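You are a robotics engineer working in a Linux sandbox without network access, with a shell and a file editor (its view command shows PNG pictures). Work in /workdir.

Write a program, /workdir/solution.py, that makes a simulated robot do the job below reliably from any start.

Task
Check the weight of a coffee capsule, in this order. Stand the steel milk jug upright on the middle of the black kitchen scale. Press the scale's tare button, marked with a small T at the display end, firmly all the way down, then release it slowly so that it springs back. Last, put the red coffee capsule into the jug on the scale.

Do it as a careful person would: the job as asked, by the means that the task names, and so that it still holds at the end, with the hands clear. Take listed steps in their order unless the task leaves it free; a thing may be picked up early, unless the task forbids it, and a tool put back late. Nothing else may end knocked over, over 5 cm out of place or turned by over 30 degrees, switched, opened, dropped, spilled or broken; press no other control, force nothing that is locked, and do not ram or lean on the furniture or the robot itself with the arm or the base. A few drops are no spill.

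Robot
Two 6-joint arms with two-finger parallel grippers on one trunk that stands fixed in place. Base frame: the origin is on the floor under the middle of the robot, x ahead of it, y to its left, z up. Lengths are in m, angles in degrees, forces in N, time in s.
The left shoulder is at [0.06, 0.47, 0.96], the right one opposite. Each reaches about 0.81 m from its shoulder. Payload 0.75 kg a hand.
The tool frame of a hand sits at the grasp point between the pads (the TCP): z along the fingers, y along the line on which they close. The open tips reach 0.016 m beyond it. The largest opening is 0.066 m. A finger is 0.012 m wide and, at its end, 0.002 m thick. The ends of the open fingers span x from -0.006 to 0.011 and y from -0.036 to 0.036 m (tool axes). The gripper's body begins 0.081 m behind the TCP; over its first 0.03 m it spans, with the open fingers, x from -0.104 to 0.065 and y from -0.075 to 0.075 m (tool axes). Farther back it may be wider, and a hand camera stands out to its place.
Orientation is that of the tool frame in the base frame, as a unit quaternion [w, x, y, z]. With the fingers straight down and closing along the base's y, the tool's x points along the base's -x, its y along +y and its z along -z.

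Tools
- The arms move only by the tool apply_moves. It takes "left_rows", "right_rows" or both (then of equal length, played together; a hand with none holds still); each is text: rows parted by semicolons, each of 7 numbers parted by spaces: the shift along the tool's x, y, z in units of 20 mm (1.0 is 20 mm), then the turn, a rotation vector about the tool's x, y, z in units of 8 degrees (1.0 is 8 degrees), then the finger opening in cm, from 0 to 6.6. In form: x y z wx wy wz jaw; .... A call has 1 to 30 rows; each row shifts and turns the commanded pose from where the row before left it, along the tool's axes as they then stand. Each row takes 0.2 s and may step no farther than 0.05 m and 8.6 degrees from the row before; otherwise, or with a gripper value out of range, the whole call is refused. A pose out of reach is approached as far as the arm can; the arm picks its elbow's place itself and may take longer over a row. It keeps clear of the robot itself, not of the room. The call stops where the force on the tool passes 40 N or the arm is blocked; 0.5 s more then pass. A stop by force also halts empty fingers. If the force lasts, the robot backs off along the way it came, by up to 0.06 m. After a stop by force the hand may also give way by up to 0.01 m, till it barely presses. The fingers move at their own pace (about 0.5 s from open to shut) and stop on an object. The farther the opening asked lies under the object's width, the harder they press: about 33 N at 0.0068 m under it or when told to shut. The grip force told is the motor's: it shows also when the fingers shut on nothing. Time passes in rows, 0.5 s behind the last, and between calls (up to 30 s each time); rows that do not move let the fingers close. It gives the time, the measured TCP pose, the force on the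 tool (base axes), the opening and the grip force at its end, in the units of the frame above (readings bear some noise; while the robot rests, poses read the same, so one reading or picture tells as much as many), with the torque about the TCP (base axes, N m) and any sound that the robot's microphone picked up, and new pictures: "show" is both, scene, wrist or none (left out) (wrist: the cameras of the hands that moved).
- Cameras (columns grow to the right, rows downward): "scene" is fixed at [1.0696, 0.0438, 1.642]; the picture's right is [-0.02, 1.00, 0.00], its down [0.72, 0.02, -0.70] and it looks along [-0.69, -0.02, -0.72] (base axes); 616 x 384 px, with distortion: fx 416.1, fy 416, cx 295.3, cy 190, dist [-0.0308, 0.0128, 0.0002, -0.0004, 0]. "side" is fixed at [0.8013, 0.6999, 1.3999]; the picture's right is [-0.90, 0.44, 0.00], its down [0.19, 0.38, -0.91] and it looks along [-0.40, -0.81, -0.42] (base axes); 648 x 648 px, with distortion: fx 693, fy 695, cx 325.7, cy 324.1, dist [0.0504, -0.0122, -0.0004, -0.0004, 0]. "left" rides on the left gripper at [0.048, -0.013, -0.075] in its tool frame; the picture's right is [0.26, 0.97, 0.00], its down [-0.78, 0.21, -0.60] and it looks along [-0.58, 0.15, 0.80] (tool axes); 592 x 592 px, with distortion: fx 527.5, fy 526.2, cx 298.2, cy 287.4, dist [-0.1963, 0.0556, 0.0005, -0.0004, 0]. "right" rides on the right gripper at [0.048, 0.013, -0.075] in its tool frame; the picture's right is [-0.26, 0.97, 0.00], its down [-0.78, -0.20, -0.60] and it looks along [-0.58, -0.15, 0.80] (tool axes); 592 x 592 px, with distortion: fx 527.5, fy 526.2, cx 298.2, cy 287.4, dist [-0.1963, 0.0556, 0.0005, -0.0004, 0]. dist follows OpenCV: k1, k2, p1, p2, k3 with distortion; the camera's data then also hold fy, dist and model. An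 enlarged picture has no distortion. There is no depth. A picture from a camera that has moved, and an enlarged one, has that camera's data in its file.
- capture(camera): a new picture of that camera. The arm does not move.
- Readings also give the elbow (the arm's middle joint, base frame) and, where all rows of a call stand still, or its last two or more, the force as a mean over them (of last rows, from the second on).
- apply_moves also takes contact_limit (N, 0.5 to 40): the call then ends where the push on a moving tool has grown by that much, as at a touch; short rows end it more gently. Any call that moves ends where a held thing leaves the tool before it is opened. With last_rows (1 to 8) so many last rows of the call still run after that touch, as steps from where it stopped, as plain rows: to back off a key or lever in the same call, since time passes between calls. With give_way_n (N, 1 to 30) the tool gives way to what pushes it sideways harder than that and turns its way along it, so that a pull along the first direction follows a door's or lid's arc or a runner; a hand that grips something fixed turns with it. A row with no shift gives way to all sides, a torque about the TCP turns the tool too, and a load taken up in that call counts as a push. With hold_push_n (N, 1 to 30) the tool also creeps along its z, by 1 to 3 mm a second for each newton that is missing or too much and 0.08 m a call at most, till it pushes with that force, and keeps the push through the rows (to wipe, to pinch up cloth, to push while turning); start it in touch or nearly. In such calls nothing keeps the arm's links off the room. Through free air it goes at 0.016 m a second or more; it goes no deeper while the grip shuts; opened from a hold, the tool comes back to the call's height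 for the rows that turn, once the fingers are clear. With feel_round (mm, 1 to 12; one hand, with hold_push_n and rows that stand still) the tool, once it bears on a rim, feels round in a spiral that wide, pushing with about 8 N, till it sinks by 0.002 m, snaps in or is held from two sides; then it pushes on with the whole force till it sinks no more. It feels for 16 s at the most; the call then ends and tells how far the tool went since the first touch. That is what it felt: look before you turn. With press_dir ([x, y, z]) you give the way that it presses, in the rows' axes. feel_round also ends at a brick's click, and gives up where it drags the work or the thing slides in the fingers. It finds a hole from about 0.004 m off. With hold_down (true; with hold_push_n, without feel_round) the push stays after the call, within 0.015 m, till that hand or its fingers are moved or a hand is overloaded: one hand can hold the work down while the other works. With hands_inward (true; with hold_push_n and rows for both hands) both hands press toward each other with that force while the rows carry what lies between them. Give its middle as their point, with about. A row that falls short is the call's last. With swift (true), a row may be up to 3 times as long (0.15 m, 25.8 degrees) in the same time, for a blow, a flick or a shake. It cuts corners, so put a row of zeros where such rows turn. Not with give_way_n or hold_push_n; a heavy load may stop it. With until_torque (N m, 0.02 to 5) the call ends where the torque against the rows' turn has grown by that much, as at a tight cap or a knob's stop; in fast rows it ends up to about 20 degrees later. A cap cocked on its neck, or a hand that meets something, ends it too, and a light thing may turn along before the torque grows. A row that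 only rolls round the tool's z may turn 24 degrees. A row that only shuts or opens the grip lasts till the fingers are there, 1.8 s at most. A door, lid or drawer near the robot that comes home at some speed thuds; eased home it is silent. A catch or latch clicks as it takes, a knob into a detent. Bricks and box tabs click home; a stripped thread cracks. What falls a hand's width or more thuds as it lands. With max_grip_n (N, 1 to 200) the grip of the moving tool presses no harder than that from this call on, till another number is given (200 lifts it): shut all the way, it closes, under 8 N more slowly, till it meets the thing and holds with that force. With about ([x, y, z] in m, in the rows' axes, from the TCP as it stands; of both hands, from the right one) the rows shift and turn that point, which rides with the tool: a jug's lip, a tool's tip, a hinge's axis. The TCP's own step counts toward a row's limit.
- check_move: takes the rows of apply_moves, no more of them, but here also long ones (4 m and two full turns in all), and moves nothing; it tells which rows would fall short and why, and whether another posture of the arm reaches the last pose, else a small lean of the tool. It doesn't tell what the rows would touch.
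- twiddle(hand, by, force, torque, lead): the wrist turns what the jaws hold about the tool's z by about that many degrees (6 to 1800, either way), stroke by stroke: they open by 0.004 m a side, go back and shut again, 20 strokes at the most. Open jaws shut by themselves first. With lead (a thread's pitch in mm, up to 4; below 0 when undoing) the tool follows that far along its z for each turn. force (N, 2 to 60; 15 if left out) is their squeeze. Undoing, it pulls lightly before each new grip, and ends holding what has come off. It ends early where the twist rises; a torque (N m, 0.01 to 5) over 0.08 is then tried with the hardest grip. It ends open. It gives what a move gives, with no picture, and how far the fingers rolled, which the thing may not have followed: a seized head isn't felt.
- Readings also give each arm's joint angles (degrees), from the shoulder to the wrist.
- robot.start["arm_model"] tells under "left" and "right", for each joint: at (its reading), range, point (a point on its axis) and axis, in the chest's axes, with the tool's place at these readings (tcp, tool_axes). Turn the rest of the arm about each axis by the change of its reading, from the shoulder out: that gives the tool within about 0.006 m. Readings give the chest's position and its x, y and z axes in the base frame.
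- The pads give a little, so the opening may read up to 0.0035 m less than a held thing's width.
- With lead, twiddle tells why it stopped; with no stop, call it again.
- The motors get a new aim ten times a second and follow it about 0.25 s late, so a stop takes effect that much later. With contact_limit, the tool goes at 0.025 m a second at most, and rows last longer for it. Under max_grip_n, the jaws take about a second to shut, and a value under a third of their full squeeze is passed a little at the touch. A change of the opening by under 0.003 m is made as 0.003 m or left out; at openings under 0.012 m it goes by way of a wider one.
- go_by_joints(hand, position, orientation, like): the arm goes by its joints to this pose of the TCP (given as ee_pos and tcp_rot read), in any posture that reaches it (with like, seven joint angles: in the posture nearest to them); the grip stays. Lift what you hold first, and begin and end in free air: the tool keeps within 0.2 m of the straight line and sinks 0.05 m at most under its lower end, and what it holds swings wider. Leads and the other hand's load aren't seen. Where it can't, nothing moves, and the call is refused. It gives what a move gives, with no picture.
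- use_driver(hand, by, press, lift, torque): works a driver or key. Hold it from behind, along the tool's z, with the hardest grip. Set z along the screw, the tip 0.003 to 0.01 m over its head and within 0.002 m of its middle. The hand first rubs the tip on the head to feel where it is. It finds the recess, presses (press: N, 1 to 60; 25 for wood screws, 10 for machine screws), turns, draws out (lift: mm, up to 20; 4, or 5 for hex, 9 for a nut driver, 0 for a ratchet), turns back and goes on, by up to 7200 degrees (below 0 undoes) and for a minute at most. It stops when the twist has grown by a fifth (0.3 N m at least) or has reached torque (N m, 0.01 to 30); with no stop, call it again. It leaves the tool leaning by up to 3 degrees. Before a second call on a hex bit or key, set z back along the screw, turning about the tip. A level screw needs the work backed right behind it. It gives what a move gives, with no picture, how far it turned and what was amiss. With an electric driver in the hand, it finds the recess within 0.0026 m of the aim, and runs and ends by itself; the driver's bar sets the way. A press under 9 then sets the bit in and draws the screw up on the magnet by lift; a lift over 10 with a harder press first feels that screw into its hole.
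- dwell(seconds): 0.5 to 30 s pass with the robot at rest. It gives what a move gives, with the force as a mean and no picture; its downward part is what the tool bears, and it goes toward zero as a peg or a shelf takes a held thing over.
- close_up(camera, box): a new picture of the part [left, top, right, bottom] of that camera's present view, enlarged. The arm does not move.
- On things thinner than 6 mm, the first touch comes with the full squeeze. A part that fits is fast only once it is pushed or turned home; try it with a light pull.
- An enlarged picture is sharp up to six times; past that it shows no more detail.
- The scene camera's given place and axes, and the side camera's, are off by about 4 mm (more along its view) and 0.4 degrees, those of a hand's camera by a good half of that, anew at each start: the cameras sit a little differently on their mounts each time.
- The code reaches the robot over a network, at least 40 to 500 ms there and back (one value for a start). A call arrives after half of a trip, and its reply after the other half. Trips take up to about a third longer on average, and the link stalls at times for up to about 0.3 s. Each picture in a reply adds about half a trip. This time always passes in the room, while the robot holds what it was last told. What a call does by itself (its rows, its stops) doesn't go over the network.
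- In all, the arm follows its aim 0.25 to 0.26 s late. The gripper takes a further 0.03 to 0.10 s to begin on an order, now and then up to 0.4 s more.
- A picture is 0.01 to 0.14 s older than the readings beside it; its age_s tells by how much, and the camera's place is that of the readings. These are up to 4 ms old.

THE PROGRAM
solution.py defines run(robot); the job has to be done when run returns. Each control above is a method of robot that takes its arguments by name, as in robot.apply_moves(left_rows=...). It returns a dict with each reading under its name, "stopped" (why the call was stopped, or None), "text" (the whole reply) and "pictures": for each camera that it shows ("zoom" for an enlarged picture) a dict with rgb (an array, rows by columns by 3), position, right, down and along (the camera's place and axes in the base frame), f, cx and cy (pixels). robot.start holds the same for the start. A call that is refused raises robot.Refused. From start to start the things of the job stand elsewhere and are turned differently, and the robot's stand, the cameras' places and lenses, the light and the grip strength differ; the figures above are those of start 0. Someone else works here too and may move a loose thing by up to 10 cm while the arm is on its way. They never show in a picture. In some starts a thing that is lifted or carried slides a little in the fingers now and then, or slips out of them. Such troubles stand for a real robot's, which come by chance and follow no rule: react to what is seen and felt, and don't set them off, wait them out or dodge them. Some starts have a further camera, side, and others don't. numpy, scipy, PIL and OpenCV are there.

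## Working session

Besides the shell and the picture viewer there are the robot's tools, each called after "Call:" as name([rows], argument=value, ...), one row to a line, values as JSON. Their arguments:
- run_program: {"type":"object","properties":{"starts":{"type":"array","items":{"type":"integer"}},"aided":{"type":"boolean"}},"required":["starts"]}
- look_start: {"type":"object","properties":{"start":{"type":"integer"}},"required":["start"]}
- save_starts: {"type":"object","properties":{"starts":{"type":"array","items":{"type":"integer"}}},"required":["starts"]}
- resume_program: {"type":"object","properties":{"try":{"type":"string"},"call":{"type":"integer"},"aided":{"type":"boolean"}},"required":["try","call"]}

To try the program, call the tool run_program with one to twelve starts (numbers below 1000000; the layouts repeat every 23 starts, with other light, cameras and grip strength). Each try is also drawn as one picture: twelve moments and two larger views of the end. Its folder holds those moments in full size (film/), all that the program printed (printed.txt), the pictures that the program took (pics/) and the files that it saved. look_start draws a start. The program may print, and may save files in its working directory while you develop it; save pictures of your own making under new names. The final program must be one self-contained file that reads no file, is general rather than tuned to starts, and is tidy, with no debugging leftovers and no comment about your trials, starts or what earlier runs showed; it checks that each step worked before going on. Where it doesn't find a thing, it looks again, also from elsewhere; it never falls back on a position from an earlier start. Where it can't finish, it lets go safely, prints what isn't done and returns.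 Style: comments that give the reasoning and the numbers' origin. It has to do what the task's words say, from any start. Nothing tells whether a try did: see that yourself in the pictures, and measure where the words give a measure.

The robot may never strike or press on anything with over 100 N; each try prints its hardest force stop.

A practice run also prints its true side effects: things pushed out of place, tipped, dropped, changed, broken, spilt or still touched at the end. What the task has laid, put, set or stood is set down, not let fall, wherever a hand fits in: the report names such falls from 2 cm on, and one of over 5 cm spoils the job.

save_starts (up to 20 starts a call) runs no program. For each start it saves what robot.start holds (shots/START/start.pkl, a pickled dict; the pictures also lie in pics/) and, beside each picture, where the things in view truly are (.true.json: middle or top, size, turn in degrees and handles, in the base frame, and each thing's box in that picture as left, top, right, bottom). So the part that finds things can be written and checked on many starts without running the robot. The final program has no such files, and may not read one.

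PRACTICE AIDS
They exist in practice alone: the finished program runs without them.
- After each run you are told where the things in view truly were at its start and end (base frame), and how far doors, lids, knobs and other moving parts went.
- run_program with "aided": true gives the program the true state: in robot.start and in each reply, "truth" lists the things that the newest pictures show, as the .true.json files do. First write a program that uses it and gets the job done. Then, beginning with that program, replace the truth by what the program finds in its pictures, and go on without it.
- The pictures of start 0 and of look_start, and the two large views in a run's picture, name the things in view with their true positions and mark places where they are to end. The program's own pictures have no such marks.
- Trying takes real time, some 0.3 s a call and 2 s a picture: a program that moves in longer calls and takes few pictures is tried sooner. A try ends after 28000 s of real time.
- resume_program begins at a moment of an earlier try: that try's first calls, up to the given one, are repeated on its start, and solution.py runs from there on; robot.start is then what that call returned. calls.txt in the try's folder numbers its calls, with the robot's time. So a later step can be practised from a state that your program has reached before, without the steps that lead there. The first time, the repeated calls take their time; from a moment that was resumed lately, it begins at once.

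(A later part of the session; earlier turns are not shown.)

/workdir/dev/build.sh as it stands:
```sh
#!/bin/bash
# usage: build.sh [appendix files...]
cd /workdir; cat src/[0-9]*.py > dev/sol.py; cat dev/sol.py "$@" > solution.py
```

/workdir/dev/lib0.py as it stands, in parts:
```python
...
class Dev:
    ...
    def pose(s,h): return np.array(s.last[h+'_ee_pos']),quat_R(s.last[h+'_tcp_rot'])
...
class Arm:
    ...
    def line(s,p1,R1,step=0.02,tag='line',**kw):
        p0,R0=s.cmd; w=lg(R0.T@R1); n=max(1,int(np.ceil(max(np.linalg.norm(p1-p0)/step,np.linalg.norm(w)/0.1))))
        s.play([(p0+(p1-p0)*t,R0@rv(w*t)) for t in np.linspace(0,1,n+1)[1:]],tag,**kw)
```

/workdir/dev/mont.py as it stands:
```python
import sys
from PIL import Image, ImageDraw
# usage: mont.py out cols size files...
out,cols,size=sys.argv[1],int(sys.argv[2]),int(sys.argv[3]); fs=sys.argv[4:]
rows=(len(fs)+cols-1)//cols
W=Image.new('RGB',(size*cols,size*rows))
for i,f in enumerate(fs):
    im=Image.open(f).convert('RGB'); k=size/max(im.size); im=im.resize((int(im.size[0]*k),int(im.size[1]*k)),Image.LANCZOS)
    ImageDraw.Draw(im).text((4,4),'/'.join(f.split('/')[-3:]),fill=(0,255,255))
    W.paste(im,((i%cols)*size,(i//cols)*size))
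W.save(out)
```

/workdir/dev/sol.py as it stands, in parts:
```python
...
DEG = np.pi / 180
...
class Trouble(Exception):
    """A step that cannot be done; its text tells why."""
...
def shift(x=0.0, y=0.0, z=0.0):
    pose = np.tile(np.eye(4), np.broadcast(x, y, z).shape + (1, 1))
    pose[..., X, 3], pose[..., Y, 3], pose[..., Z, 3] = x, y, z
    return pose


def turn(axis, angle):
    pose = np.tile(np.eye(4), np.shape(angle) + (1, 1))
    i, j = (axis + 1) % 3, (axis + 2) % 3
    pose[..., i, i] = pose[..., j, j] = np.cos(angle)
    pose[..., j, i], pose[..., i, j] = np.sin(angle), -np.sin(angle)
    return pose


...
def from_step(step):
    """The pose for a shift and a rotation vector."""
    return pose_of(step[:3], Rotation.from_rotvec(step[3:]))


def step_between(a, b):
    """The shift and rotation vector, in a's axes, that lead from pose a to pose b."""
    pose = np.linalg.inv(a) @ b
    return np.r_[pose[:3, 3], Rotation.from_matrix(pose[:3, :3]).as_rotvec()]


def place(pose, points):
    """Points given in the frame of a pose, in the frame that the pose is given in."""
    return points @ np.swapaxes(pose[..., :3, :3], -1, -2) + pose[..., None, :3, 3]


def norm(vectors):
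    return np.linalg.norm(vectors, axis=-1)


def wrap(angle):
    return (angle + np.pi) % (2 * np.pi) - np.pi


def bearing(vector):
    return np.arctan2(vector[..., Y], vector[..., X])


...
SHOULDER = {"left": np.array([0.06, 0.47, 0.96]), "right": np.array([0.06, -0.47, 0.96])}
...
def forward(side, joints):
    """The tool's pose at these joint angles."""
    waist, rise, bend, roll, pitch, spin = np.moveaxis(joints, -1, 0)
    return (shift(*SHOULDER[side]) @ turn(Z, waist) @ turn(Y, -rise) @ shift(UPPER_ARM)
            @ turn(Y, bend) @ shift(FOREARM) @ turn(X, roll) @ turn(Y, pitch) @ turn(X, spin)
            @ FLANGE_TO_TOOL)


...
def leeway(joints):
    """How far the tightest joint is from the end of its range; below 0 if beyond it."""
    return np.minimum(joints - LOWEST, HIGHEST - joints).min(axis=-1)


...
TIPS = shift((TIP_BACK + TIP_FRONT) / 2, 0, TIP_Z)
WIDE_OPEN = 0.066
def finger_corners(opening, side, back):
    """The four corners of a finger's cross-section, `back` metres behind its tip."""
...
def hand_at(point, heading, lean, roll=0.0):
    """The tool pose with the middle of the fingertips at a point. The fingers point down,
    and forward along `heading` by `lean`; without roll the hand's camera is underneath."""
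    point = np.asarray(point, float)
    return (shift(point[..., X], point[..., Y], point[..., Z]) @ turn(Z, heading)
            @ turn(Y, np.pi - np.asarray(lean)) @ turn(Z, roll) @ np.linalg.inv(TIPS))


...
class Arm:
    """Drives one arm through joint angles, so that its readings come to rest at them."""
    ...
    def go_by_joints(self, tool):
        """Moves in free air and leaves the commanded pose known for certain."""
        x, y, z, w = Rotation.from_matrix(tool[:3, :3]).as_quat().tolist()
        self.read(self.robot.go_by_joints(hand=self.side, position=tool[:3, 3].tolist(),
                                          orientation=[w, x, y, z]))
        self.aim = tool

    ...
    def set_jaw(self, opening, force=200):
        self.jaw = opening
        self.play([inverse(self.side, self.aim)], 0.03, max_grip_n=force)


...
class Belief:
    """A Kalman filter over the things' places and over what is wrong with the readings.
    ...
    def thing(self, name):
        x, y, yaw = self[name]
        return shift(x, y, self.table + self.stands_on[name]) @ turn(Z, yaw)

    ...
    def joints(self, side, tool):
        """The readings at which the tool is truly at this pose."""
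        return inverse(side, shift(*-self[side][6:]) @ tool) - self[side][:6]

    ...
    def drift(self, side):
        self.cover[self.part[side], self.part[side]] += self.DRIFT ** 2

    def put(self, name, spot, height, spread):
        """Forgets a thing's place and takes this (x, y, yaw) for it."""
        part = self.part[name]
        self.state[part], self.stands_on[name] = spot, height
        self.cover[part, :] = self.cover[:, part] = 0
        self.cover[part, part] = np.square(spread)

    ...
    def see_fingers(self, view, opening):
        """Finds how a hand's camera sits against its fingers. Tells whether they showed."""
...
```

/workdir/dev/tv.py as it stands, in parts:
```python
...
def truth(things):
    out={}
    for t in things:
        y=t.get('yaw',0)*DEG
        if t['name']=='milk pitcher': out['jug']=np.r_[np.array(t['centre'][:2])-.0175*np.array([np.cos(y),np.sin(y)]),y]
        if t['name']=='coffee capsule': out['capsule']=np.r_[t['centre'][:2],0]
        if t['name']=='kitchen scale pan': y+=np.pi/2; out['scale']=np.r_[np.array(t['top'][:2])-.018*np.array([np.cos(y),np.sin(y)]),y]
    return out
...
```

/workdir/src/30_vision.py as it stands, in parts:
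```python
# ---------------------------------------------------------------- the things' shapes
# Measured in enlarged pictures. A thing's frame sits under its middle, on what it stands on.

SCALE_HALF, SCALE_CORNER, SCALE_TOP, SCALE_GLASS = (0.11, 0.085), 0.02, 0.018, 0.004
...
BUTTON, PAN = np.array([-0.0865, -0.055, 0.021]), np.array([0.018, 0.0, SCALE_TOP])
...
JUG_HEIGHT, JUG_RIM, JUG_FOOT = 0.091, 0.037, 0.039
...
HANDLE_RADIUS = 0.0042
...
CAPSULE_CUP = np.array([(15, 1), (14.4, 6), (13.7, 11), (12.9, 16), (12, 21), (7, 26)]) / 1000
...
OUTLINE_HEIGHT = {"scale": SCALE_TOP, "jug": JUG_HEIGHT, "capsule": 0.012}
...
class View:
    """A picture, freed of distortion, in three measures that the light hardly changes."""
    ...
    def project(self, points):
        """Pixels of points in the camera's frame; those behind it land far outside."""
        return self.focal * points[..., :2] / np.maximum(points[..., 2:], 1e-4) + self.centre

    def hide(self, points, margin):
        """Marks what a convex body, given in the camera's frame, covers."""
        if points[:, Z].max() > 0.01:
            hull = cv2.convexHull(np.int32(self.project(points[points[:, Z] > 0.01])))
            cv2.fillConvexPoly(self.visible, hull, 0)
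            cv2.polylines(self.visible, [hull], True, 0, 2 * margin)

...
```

View /workdir/dev/m0.png

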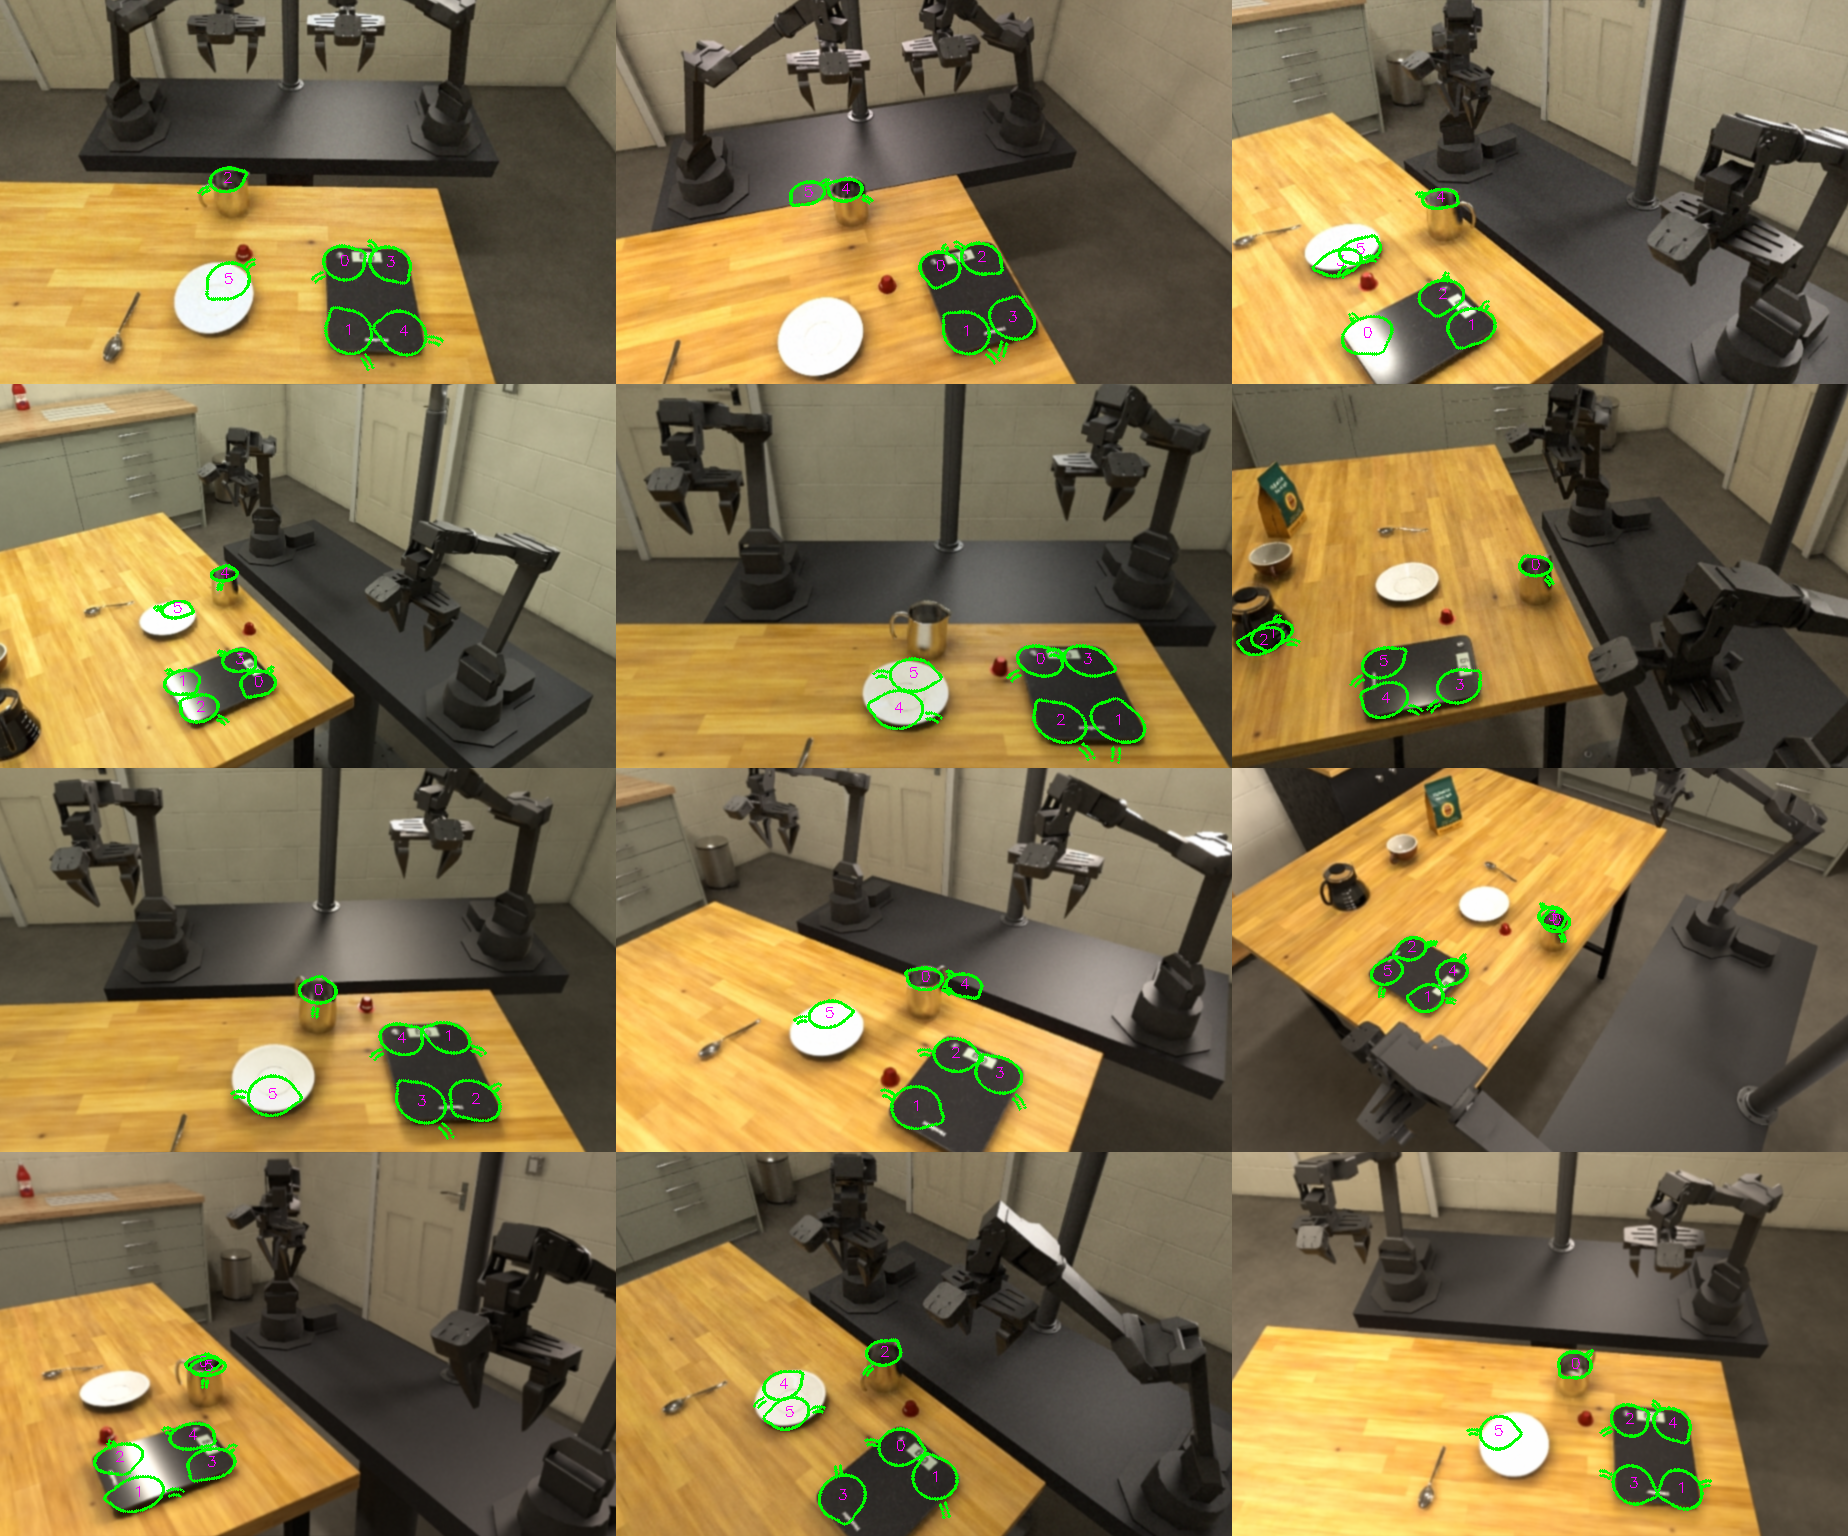

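```bash
cd /workdir/src && cat > 50_station.py <<'E'


# ---------------------------------------------------------------- looking and moving

def hand_points(opening):
    """Points on the hand's surface, in tool axes: fingers, the bar that they slide on, the
    housings that stand out to either side of it, and the wrist."""
    fingers = [finger_corners(opening, side, [0, 0.01, 0.02, 0.033, 0.05]).reshape(-1, 3)
               for side in (1, -1)]
    body = [(x, y, z) for x in (-0.035, 0.035) for y in np.linspace(-0.075, 0.075, 5)
            for z in (-0.081, -0.111)]
    body += [(x, y, z) for y in (-0.024, 0.024) for x, z in (
        (0.056, -0.069), (0.068, -0.085), (-0.07, -0.083), (-0.104, -0.096), (-0.104, -0.12),
        (0.04, -0.15), (-0.04, -0.15), (0.04, -0.2), (-0.04, -0.2))]
    return np.concatenate(fingers + [body])


def box_gap(points, middle, half):
    """Distance from a box; below 0 inside it."""
    over = abs(points - middle) - half
    return norm(np.maximum(over, 0)) + np.minimum(over.max(axis=-1), 0)


def drum_gap(points, radius, height):
    """Distance from an upright cylinder on the origin; below 0 inside it."""
    return box_gap(np.stack([norm(points[..., :2]), points[..., Z]], axis=-1), 0, (radius, height))


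def thing_gap(name, points):
    """Distance from a thing, for points in its own frame."""
    if name == "scale":
        return box_gap(points, 0, (*SCALE_HALF, BUTTON[Z]))
    if name == "capsule":
        return drum_gap(points, CAPSULE_CUP[0, 0], CAPSULE_CUP[-1, 1])
    return np.minimum(drum_gap(points, JUG_FOOT, JUG_HEIGHT),       # with handle and spout
                      box_gap(points, (0.013, 0, 0.06), (0.061, HANDLE_RADIUS, 0.03)))


class Station:
    """The robot at the worktop: its eyes, its belief and its motions."""

    # Hands travel this high over the table: 3 cm over the jug on the scale.
    TRAVEL_HEIGHT = SCALE_TOP + JUG_HEIGHT + 0.03

    def __init__(self, robot):
        self.robot, self.belief = robot, Belief()
        self.arms = {side: Arm(robot, side) for side in SHOULDER}
        self.fixed_cameras = [name for name in ("scene", "side") if name in robot.start["pictures"]]
        self.fingers_seen = set()

    def hand_view(self, arm):
        """A picture from a hand's camera, with its fingers blanked out."""
        view = View(arm.side, self.robot.capture(camera=arm.side)["pictures"][arm.side])
        view.mount, view.tool = arm.mount, view.pose @ np.linalg.inv(arm.mount)
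        if arm.side not in self.fingers_seen and self.belief.see_fingers(view, arm.opening):
            self.fingers_seen.add(arm.side)
        tool = np.linalg.inv(view.mount @ from_step(self.belief[f"{arm.side} camera"]))
        for side in 1, -1:
            corners = finger_corners(arm.opening, side, np.linspace(0, 0.06, 7)).reshape(-1, 3)
            view.hide(place(tool, corners), 5 if arm.side in self.fingers_seen else 20)
        self.belief.drift(arm.side)
        return view

    def where(self, arm):
        return self.belief.tool(arm.side, arm.joints)

    def clearance(self, tools, opening, ignore=()):
        """The gap between a hand at these poses and the table or any thing known."""
        points = place(tools, hand_points(opening))
        gaps = [points[..., Z] - self.belief.table]
        for name in self.belief.stands_on:
            if name not in ignore:
                gaps.append(thing_gap(name, place(np.linalg.inv(self.belief.thing(name)), points)))
        return np.min(gaps, axis=(0, -1))

    def raised(self, arm, joints):
        """These joint angles with the upper arm raised till the hand is at travel height.
        That works at any reach, where going straight up would run out of arm."""
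        options = joints + np.outer(np.arange(0, 50) * DEG, np.eye(6)[1])
        lowest = place(self.belief.tool(arm.side, options), hand_points(arm.jaw))[..., Z].min(axis=1)
        return options[np.argmax(lowest > self.belief.table + self.TRAVEL_HEIGHT)]

    def follow(self, arm, path, pace, learn=True):
        if not arm.follow(path, pace, learn):
            raise Trouble(f"the {arm.side} arm was stopped on its way")

    def travel(self, arm, tool):
        """Takes a hand to a pose: directly if that way is clear, else over the top."""
        goal = self.belief.joints(arm.side, tool)
        way = np.linspace(arm.joints, goal, 20)
        gaps = self.clearance(self.belief.tool(arm.side, way), arm.jaw)
        if gaps.min() > min(0.05, gaps[0] - 0.002, gaps[-1] - 0.002):
            self.follow(arm, [goal], 0.035)
        else:
            count = int(abs(goal - arm.joints).max() / (15 * DEG)) + 3
            top = [self.raised(arm, joints) for joints in np.linspace(arm.joints, goal, count)]
            self.follow(arm, top + [goal], 0.04)

    def straight(self, arm, tool, pace=0.012, learn=True):
        """Moves the fingertips on a straight line."""
        start, end = self.where(arm) @ TIPS, tool @ TIPS
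        step = step_between(start, end)
        count = int(max(norm(step[:3]) / pace, norm(step[3:]) / (5 * DEG))) + 1
        poses = np.array([start @ from_step(step * (k + 1) / count) for k in range(count)])
        self.follow(arm, self.belief.joints(arm.side, poses @ np.linalg.inv(TIPS)), 0.04, learn)

    def miss(self, arm, tool):
        """From the fingertips to where they would be at this pose."""
        return (tool @ TIPS - self.where(arm) @ TIPS)[:3, 3]

    def settle(self, arm, tool, within):
        """Goes straight to a pose and corrects what friction leaves, to `within` metres."""
        for _ in range(4):
            self.straight(arm, tool)
            if norm(self.miss(arm, tool)) < within:
                break

    def park(self, arm):
        """Ahead of its shoulder and high, where the hand is out of the way and out of sight."""
        self.travel(arm, hand_at(SHOULDER[arm.side] + (0.24, 0, 0.19), 0, 0))

    def viewpoints(self, arm, point, distance):
        """Hand poses from which the camera sees a point between and ahead of the fingertips,
        the steepest view first."""
        out = bearing(point - SHOULDER[arm.side])
        heading, lean = (grid.ravel() * DEG for grid in np.meshgrid(
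            np.arange(-60, 61, 15), np.arange(-15, 46, 5)))
        tools = hand_at((0, 0, 0), out + heading, lean)
        cameras = tools @ arm.mount
        sight = cameras[:, :3, :3] @ np.array([0, -0.18, 1]) / np.hypot(0.18, 1)
        tools[:, :3, 3] += point - distance * sight - cameras[:, :3, 3]
        good = ((leeway(self.belief.joints(arm.side, tools)) > 3 * DEG)
                & (self.clearance(tools, WIDE_OPEN) > 0.03))
        order = np.argsort(abs(lean) + 0.3 * abs(heading))
        return tools[order[good[order]]]
E
cd /workdir; cat > dev/dbg.py <<'E'


# ================= development only
import pickle, time
np.set_printoptions(linewidth=200, suppress=True, precision=1)
DBG = open('debug.txt', 'w'); LOG = []; SEES = []
def say(*a): print(*a, file=DBG, flush=True)
def truth_of(things):
    out = {}
    for t in things:
        y = t.get('yaw', 0) * DEG
        if t['name'] == 'milk pitcher': out['jug'] = np.r_[np.array(t['centre'][:2]) - .0175 * np.array([np.cos(y), np.sin(y)]), y]; out['jugzt'] = (t['centre'][2], t['tilt'])
        if t['name'] == 'coffee capsule': out['capsule'] = np.r_[t['centre'][:2], 0]; out['capzt'] = (t['centre'][2], t['tilt'])
        if t['name'] == 'kitchen scale pan': y += np.pi / 2; out['scale'] = np.r_[np.array(t['top'][:2]) - .018 * np.array([np.cos(y), np.sin(y)]), y]
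        if 'tare' in t['name']: out['button'] = t['now']
    return out
class Spy:
    def __init__(s, r):
        s.r = r; s.start = r.start; s.Refused = r.Refused; s.truth = truth_of(r.start.get('truth', [])); s.clock = 0; s.last = r.start; LOG.append(('start', {}, r.start))
    def __getattr__(s, n):
        def call(**kw):
            rep = getattr(s.r, n)(**kw)
            s.truth.update(truth_of(rep.get('truth', []))); s.clock = rep.get('clock', s.clock)
            if 'left_ee_pos' in rep: s.last = rep
            LOG.append((n, kw, rep))
            if rep.get('stopped'): say('  STOP', len(LOG) - 1, rep['stopped'], rep['text'][:300].replace('\n', '|'))
            for l in rep.get('text', '').split('\n'):
                if 'sound' in l or 'heard' in l: say('  SOUND', l)
            return rep
        return call
_follow = Arm.follow
def follow(s, path, *a, **k):
    r = _follow(s, path, *a, **k); g = forward(s.side, path[-1])
    say(f'  #{len(LOG)-1} t{s.robot.clock:.0f} {s.side} to', np.round(g[:3, 3] * 1000), 'miss', (s.tool @ TIPS - g @ TIPS)[:3, 3] * 1000, 'dq', (s.joints - path[-1]) / DEG, 'open', round(s.opening * 1000, 1), 'F', s.robot.last[s.side + '_ft_force'])
    return r
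Arm.follow = follow
FITS = []; _fit = View.fit
def fit(s, *a):
    r = _fit(s, *a); FITS.append(f'{r[2]:.2f}/{r[3]:.1f}'); return r
View.fit = fit
_see = Belief.see; SPY = []
def see(s, view, name, centre, span, height=0.0):
    FITS.clear(); old = s[name].copy(); pre = pickle.dumps(s); r = _see(s, view, name, centre, span, height)
    t = SPY[0].truth.get(name); e = None
    if t is not None: e = (s[name] - t); e = np.array([e[0] * 1000, e[1] * 1000, wrap(e[2]) / DEG])
    ch = s[name] - old
    say(f' #{len(LOG)-1} SEE {view.camera} {name} {r}', FITS, 'chg', np.array([ch[0] * 1000, ch[1] * 1000, wrap(ch[2]) / DEG]), 'err', e, 'table', round(s.table * 1000, 1))
    SEES.append(dict(call=len(LOG) - 1, name=name, centre=centre, span=span, height=height, pre=pickle.loads(pre).__dict__, post=pickle.loads(pickle.dumps(s)).__dict__, ok=r, camera=view.camera,
                     mount=getattr(view, 'mount', None), visible=np.packbits(view.visible > .5), truth=dict(SPY[0].truth)))
    return r
Belief.see = see
import copy
class _P:
    dumps = staticmethod(copy.deepcopy); loads = staticmethod(lambda x: x)
_pickle = pickle; pickle = _P
def finish():
    _pickle.dump(dict(log=LOG, sees=SEES), open('log.pkl', 'wb'))
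E
cat > dev/x1.py <<'E'
def run(robot):
    robot = Spy(robot); SPY.append(robot)
    try: go(robot)
    except Exception:
        import traceback; print(traceback.format_exc())
    finish()
def snap(robot, st, point, tag, half=0.12):
    for cam in ('side',):
        v = View(cam, robot.start['pictures'][cam]); u = v.project(place(np.linalg.inv(v.pose), np.array([point])))[0] - 40
        r = v.focal * half / norm(point - v.pose[:3, 3]); h, w = robot.start['pictures'][cam]['rgb'].shape[:2]
        robot.close_up(camera=cam, box=[int(max(0, u[0] - r)), int(max(0, u[1] - r)), int(min(w, u[0] + r)), int(min(h, u[1] + r))])
    say('SNAP', len(LOG) - 1, tag, robot.truth.get('jugzt'), robot.truth.get('jug', 0) * np.array([1000, 1000, 1 / DEG]), robot.truth.get('capzt'), robot.truth.get('button'))
def go(robot):
    st = Station(robot); b = st.belief; b.state[b.part['table']] = .9; b.cover[0, 0] = .003 ** 2
    for n in ('scale', 'jug', 'capsule'): b.put(n, robot.truth[n], 0, [.003, .003, .02])
    for a in st.arms.values(): a.go_by_joints(hand_at(SHOULDER[a.side] + (0.24, 0, 0.19), 0, 0))
    arm = st.arms['left']
    def look(n, d=None, h=0.):
        p = b.thing(n)[:3, 3] + (0, 0, OUTLINE_HEIGHT[n])
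        if d: st.travel(arm, st.viewpoints(arm, p, d)[0])
        return b.see(st.hand_view(arm), n, p, .13, h)
    look('scale', .33); look('jug', .22); look('jug', .2)
    def trial(tag, grasp, opening, hold=False):
        arm.set_jaw(WIDE_OPEN)
        g = lambda: b.thing('jug') @ grasp
        if leeway(b.joints('left', g())) < 0 or leeway(b.joints('left', shift(z=.04) @ g())) < 0: say('unreachable', tag); return
        say('TRIAL', tag)
        st.travel(arm, g() @ shift(z=-.06)); look('jug'); st.settle(arm, g() @ shift(z=-.035), .003); look('jug')
        arm.set_jaw(opening); G = g(); st.settle(arm, G, .002); p = b.thing('jug')[:3, 3] + (0, 0, .07)
        snap(robot, st, p, 'before'); arm.set_jaw(0.0); say('grip', arm.opening, robot.last['left_gripper_force'])
        st.straight(arm, shift(z=.04) @ G); snap(robot, st, p, 'lifted')
        if hold: return G
        st.straight(arm, shift(.0, .05, .04) @ G, .025); st.straight(arm, shift(z=.04) @ G, .025); robot.dwell(seconds=3); snap(robot, st, p, 'shaken')
        st.straight(arm, shift(z=.005) @ G); st.straight(arm, shift(z=-.006) @ G, .004, False); snap(robot, st, p, 'down')
        arm.set_jaw(opening); st.straight(arm, st.where(arm) @ shift(z=-.05)); arm.set_jaw(WIDE_OPEN); look('jug', .2); snap(robot, st, p, 'after')
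    trial('handle 10', hand_at((.058, 0, .072), np.pi, 10 * DEG), .04)
    for lean in (0, 25, 40):
        j = b.thing('jug'); out = bearing(j[:3, 3] - SHOULDER['left']) - b['jug'][2]
        s = 1 if wrap(out - np.pi) < 0 else -1
        az = np.pi / 2 * np.sign(np.sin(out + np.pi / 2))
        trial(f'rim {lean}', hand_at((.035 * np.cos(az), .035 * np.sin(az), .073), az - np.pi / 2, lean * DEG) @ shift(0, 0, 0), .03)
    grasp = hand_at((.058, 0, .064), np.pi, 35 * DEG)
    trial('handle 35', grasp, .04)
    G = trial('handle 35 carry', grasp, .04, True)
    pan = place(b.thing('scale'), PAN[None])[0]; yaw = bearing(SHOULDER['left'] - pan)
    P = shift(*pan) @ turn(Z, yaw) @ grasp
    st.straight(arm, shift(z=.025) @ P, .025); snap(robot, st, pan + (0, 0, .07), 'over'); st.settle(arm, shift(z=.008) @ P, .002); st.straight(arm, shift(z=-.006) @ P, .004, False)
    arm.set_jaw(.04); st.straight(arm, st.where(arm) @ shift(z=-.05)); arm.set_jaw(WIDE_OPEN); b.put('jug', [*pan[:2], yaw], SCALE_TOP, [.005, .005, .1])
    look('jug', None, SCALE_TOP); look('jug', .2, SCALE_TOP); snap(robot, st, pan + (0, 0, .03), 'placed', .16); look('scale', .3)
    bt = lambda: place(b.thing('scale'), BUTTON[None])[0]
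    B = lambda dz: hand_at(bt() + (0, 0, dz), bearing(bt() - SHOULDER['left']), 20 * DEG)
    st.travel(arm, B(.06)); look('scale'); arm.set_jaw(0.); st.settle(arm, B(.008), .0015); snap(robot, st, bt(), 'over button', .05)
    for dz in (0, -.005, -.01, -.015, -.02, -.03, -.04, -.02, -.005, .01):
        arm.follow([b.joints('left', B(dz))], .004, False); snap(robot, st, bt(), f'press {dz} tip z {(st.where(arm)@TIPS)[2,3]-bt()[2]:.4f}', .05)
    st.straight(arm, B(.05)); arm.set_jaw(WIDE_OPEN); look('capsule', .18)
    cp = lambda: b.thing('capsule')[:3, 3]
    C = lambda: hand_at(cp() + (0, 0, .008), bearing(cp() - SHOULDER['left']), 35 * DEG) @ shift(z=.005)
    st.travel(arm, C() @ shift(z=-.06)); look('capsule'); st.settle(arm, C() @ shift(z=-.035), .003); look('capsule'); arm.set_jaw(.05); st.settle(arm, C(), .0015)
    snap(robot, st, cp(), 'at capsule', .06); arm.set_jaw(0., 8); say('grip', arm.opening, robot.last['left_gripper_force']); st.straight(arm, shift(z=.04) @ C()); snap(robot, st, cp(), 'capsule up', .08)
    del b.stands_on['capsule']; jp = b.thing('jug')[:3, 3]; D = lambda z: hand_at(jp + (0, 0, z), bearing(jp - SHOULDER['left']), 35 * DEG)
    st.travel(arm, D(.125)); st.settle(arm, D(.11), .002); st.settle(arm, D(.078), .002); snap(robot, st, jp + (0, 0, .08), 'in jug', .1)
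    arm.set_jaw(.036); st.straight(arm, D(.125)); arm.set_jaw(WIDE_OPEN); look('jug', .2, SCALE_TOP); snap(robot, st, pan + (0, 0, .03), 'end', .16); st.park(arm)
    for c in st.fixed_cameras: robot.capture(camera=c)
E
dev/build.sh dev/dbg.py dev/x1.py; python3 -c "import solution"
```

```text
(no output)
```

Call:
run_program(starts=[4], aided=true)

```text
start 4: the program ran to its end; ended at 91 s after 65 calls; force stops 1, the hardest at 40 N; side effects: milk pitcher is still touched; picture: runs/008_start4/film.png
truly, at the start (base frame, m): milk pitcher middle [0.398, 0.062, 0.945], turned 137.0 degrees; kitchen scale pan top [0.594, 0.23, 0.918], turned -90.0 degrees; kitchen scale tare button middle [0.49, 0.175, 0.919], slid to -0.0 (shut 0.0, open 0.002); coffee capsule middle [0.503, 0.085, 0.913], turned -62.0 degrees; kitchen scale middle [0.576, 0.23, 0.909], turned -90.0 degrees
truly, at the end (base frame, m): milk pitcher middle [0.378, 0.063, 0.951], turned -171.0 degrees; kitchen scale pan top [0.594, 0.23, 0.918], turned -90.0 degrees; kitchen scale tare button middle [0.49, 0.175, 0.919], slid to -0.0 (shut 0.0, open 0.002); coffee capsule middle [0.503, 0.085, 0.913], turned -62.0 degrees; kitchen scale middle [0.576, 0.23, 0.909], turned -90.0 degrees; saucer middle [0.586, -0.07, 0.91], turned -90.0 degrees
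truly, parts that move: kitchen scale tare button slides from 0 (shut) to 2 (open) mm: -0 at the start, -0 to -0 on the way, -0 at the end
Traceback (most recent call last):
  File "solution.py", line 795, in run
    try: go(robot)
         ~~^^^^^^^
  File "solution.py", line 833, in go
    trial(f'rim {lean}', hand_at((.035 * np.cos(az), .035 * np.sin(az), .073), az - np.pi / 2, lean * DEG) @ shift(0, 0, 0), .03)
    ~~~~~^^^^^^^^^^^^^^^^^^^^^^^^^^^^^^^^^^^^^^^^^^^^^^^^^^^^^^^^^^^^^^^^^^^^^^^^^^^^^^^^^^^^^^^^^^^^^^^^^^^^^^^^^^^^^^^^^^^^^^^^
  File "solution.py", line 820, in trial
    st.travel(arm, g() @ shift(z=-.06)); look('jug'); st.settle(arm, g() @ shift(z=-.035), .003); look('jug')
                                                      ~~~~~~~~~^^^^^^^^^^^^^^^^^^^^^^^^^^^^^^^^^
  File "solution.py", line 714, in settle
    self.straight(arm, tool)
    ~~~~~~~~~~~~~^^^^^^^^^^^
  File "solution.py", line 705, in straight
    self.follow(arm, self.belief.joints(arm.side, poses @ np.linalg.inv(TIPS)), 0.04, learn)
    ~~~~~~~~~~~^^^^^^^^^^^^^^^^^^^^^^^^^^^^^^^^^^^^^^^^^^^^^^^^^^^^^^^^^^^^^^^^^^^^^^^^^^^^^
  File "solution.py", line 685, in follow
    raise Trouble(f"the {arm.side} arm was stopped on its way")
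<run_path>.Trouble: the left arm was stopped on its way
```

```bash
cd /workdir; cut -c1-260 runs/008_start4/debug.txt; python3 dev/mont.py dev/m0.png 5 380 $(ls runs/008_start4/pics/*.png | tail -n +5)
```

```text
  #3 t6 left to [ 463.  255. 1129.] miss [0.1 1.4 0.6] dq [-0.   0.3  0.4  0.4 -0.2 -0.3] open 65.9 F [-19.6, 10.3, -13.7]
 #4 SEE left scale True ['0.83/0.9', '0.83/0.9'] chg [-0.1 -0.2  0.5] err [-0.1 -0.2  0.5] table 899.9
  #5 t9 left to [ 365.   80. 1111.] miss [-0.2 -1.6  2.6] dq [-0.1  0.2 -0.2 -0.2 -0.3  0.3] open 65.9 F [-10.7, 13.6, -8.6]
 #6 SEE left jug True ['0.85/1.0', '0.90/1.0'] chg [-0.5 -1.   0.1] err [-0.5 -1.   0.1] table 899.7
  #7 t10 left to [ 372.   72. 1094.] miss [ 0.5  1.6 -0.2] dq [ 0.2  0.1  0.2 -0.1  0.1  0. ] open 65.9 F [4.5, -5.2, 10.0]
 #8 SEE left jug True ['0.88/1.0', '0.87/1.0'] chg [-0.2  0.2 -0. ] err [-0.7 -0.7  0. ] table 899.4
TRIAL handle 10
  #10 t14 left to [ 360.   89. 1049.] miss [-0.2 -0.1  2.1] dq [-0.1 -0.2 -0.8  0.1  0.8  0.1] open 65.9 F [13.9, -17.2, 7.7]
 #11 SEE left jug False ['0.15/1.0', '0.19/1.0', '0.19/1.0'] chg [0. 0. 0.] err [28.1 56.  -1. ] table 899.4
  #12 t16 left to [ 363.   86. 1025.] miss [-0.2 -0.3 -1.7] dq [ 0.1 -0.1  0.1 -0.4 -0.1 -0.1] open 65.9 F [2.4, -4.0, 8.3]
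 #13 SEE left jug False ['0.23/1.0', '0.19/1.0', '0.22/1.0'] chg [0. 0. 0.] err [31.1 61.  -1. ] table 899.4
  #15 t19 left to [368.  82. 990.] miss [-0.1  0.5 -1.3] dq [-0.1  0.   0.3  0.2 -0.2 -0.1] open 40.2 F [3.7, -3.5, 5.9]
SNAP 16 before (0.945, 0) [379.  -11.7 138. ] (0.913, 0) -0.0
grip 0.0 26.3
  #18 t23 left to [ 367.   82. 1030.] miss [ 0.2 -0.3  3. ] dq [ 0.1  0.1 -0.5 -0.2  0.3  0.1] open 0.0 F [-2.1, 1.4, -9.5]
SNAP 19 lifted (0.945, 0) [379.  -11.7 138. ] (0.913, 0) -0.0
  #20 t25 left to [ 368.  132. 1030.] miss [ 0.3 -0.8  1. ] dq [ 0.   0.1 -0.  -0.1 -0.2  0.2] open 0.0 F [14.3, -15.7, 6.5]
  #21 t26 left to [ 367.   82. 1030.] miss [-0.2  0.4 -1.6] dq [-0.1 -0.   0.2  0.2 -0.1 -0.1] open 0.0 F [-12.2, 17.4, -9.5]
SNAP 23 shaken (0.945, 0) [379.  -11.7 138. ] (0.913, 0) -0.0
  #24 t32 left to [368.  82. 995.] miss [-0.6 -0.4 -0.6] dq [-0.1 -0.1 -0.   0.1  0.  -0.3] open 0.0 F [2.8, -4.5, 6.6]
  #25 t34 left to [368.  82. 984.] miss [-0.4 -0.3 -0.7] dq [-0.1 -0.1 -0.1  0.2  0.1 -0.3] open 0.0 F [2.4, -4.9, 7.2]
SNAP 26 down (0.945, 0) [379.  -11.7 138. ] (0.913, 0) -0.0
  #28 t38 left to [ 361.   88. 1031.] miss [-0.9 -0.8  1.9] dq [-0.1  0.2  0.  -0.  -0.1  0.1] open 40.2 F [-1.3, 3.8, -9.7]
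  #30 t40 left to [ 372.   72. 1093.] miss [ 0.5  0.2 -0.8] dq [-0.  -0.   0.1  0.2 -0.1 -0.3] open 65.9 F [-16.6, 19.9, -13.9]
 #31 SEE left jug True ['0.91/0.7', '0.00/0.0'] chg [-32.1 -60.9   2.1] err [-1.   0.1  1.2] table 899.3
SNAP 32 after (0.945, 0) [379.  -11.7 138. ] (0.913, 0) -0.0
unreachable rim 0
TRIAL rim 25
  #35 t45 left to [ 378.   27. 1048.] miss [ 0.   0.7 -0.5] dq [ 0.2 -0.3 -0.5 -0.5  0.7  0.8] open 65.9 F [14.5, -20.4, 6.3]
 #36 SEE left jug True ['0.23/1.0', '0.17/1.0', '0.97/0.7', '0.97/0.7'] chg [-0.6  1.1 -0.3] err [-1.6  1.2  0.9] table 899.5
  #37 t48 left to [ 385.   22. 1025.] miss [-0.1  0.  -1.1] dq [-0.  -0.1  0.   0.1  0.1 -0.4] open 65.9 F [2.2, -4.3, 7.2]
 #38 SEE left jug True ['0.56/1.0', '0.98/0.6', '0.98/0.6'] chg [-0.1  0.2 -0. ] err [-1.8  1.5  0.8] table 899.5
  #40 t51 left to [397.  12. 993.] miss [ 1.4 -1.6  2.6] dq [-0.   0.1 -0.1  0.1 -0.5  0.2] open 30.0 F [-9.4, 13.4, -1.2]
  #41 t52 left to [397.  12. 993.] miss [-0.7  1.4 -2.9] dq [ 0.  -0.1  0.1 -0.1  0.3  0.1] open 30.0 F [1.3, -2.4, 5.3]
  #42 t53 left to [397.  12. 993.] miss [ 1.1 -0.3  0.8] dq [ 0.1  0.  -0.1  0.  -0.2 -0.2] open 30.0 F [0.5, -0.2, -6.8]
SNAP 43 before (0.945, 0) [379.  -11.7 138. ] (0.913, 0) -0.0
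grip 0.0031 33.2
  #45 t56 left to [ 397.   12. 1033.] miss [-0.6 -0.4 -0.8] dq [-0.  -0.   0.1 -0.1 -0.1 -0.3] open 3.1 F [-6.4, 7.6, -11.5]
SNAP 46 lifted (0.98, 5) [380.2  -7.5 139. ] (0.913, 0) -0.0
  #47 t58 left to [ 397.   62. 1033.] miss [-0.8  1.1 -3.8] dq [ 0.  -0.1  0.5 -0.  -0.2  0.2] open 3.1 F [13.4, -19.2, 4.7]
  #48 t60 left to [ 397.   12. 1033.] miss [-0.7  0.7 -0.4] dq [-0.1  0.2  0.4  0.3 -0.1 -0.1] open 3.1 F [-12.5, 19.9, -10.1]
SNAP 50 shaken (0.979, 7) [381.2  -6.5 139. ] (0.913, 0) -0.0
  #51 t66 left to [397.  12. 998.] miss [2.8 1.1 3. ] dq [ 0.2  0.  -0.5  0.4  0.4 -0.3] open 3.1 F [5.3, -7.9, 7.6]
  #52 t68 left to [397.  12. 987.] miss [ 5.1 -0.   8.4] dq [ 0.4  0.2 -0.9  0.1  0.2 -0.1] open 3.5 F [9.8, -10.8, 17.7]
SNAP 53 down (0.945, 0) [384.   -9.7 138. ] (0.913, 0) -0.0
  #55 t71 left to [ 379.   26. 1031.] miss [-0.7 -0.9  2.4] dq [-0.   0.2 -0.1 -0.2 -0.   0.2] open 30.4 F [0.4, 0.1, -9.8]
  #57 t74 left to [ 337.   24. 1090.] miss [-1.  -0.9  1.1] dq [-0.2  0.1  0.1  0.2 -0.2 -0.3] open 65.9 F [-15.2, 24.6, -16.5]
 #58 SEE left jug True ['0.88/1.0', '0.85/1.0'] chg [ 0.3 -0.1  0. ] err [-6.4 -0.6  0.8] table 899.8
SNAP 59 after (0.945, 0) [384.   -9.7 138. ] (0.913, 0) -0.0
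TRIAL rim 40
  #61 t79 left to [ 364.   41. 1038.] miss [-0.4 -0.2 -0.9] dq [-0.  -0.3 -0.6 -0.5  0.9  0.4] open 65.9 F [10.5, -15.7, 3.4]
 #62 SEE left jug True ['0.69/0.9', '0.16/1.0', '0.16/0.7', '0.00/0.0'] chg [ 58.3  25.1 113.6] err [ 51.9  24.5 114.4] table 899.9
  #63 t86 left to [349.  95. 979.] miss [ 0.3 -1.5 -8.5] dq [ -0.1  34.7  71.9 -20.1 -28.7 -31.2] open 65.9 F [12.5, -27.5, 4.2]
  #64 t89 left to [349.  95. 979.] miss [-0.5  1.1 -7.2] dq [  0.   34.8  72.1 -20.1 -28.1 -31.3] open 65.9 F [13.5, -28.5, 8.1]
  STOP 65 stopped in row 7 (left hand): the force on the tool passed its limit at 40 N (the readings are from after the stop); the commanded pose is now the measured one clock: 90.9|left_ee_pos: [0.366, 0.0697, 0.977]|left_tcp_rot: [0.296, -0.559, 0.755, 0.174
  #65 t91 left to [349.  95. 979.] miss [ 17.8 -25.5  -2.1] dq [ -0.   22.1  47.1 -15.  -19.4 -22.6] open 65.9 F [-7.4, 14.9, -5.3]
```

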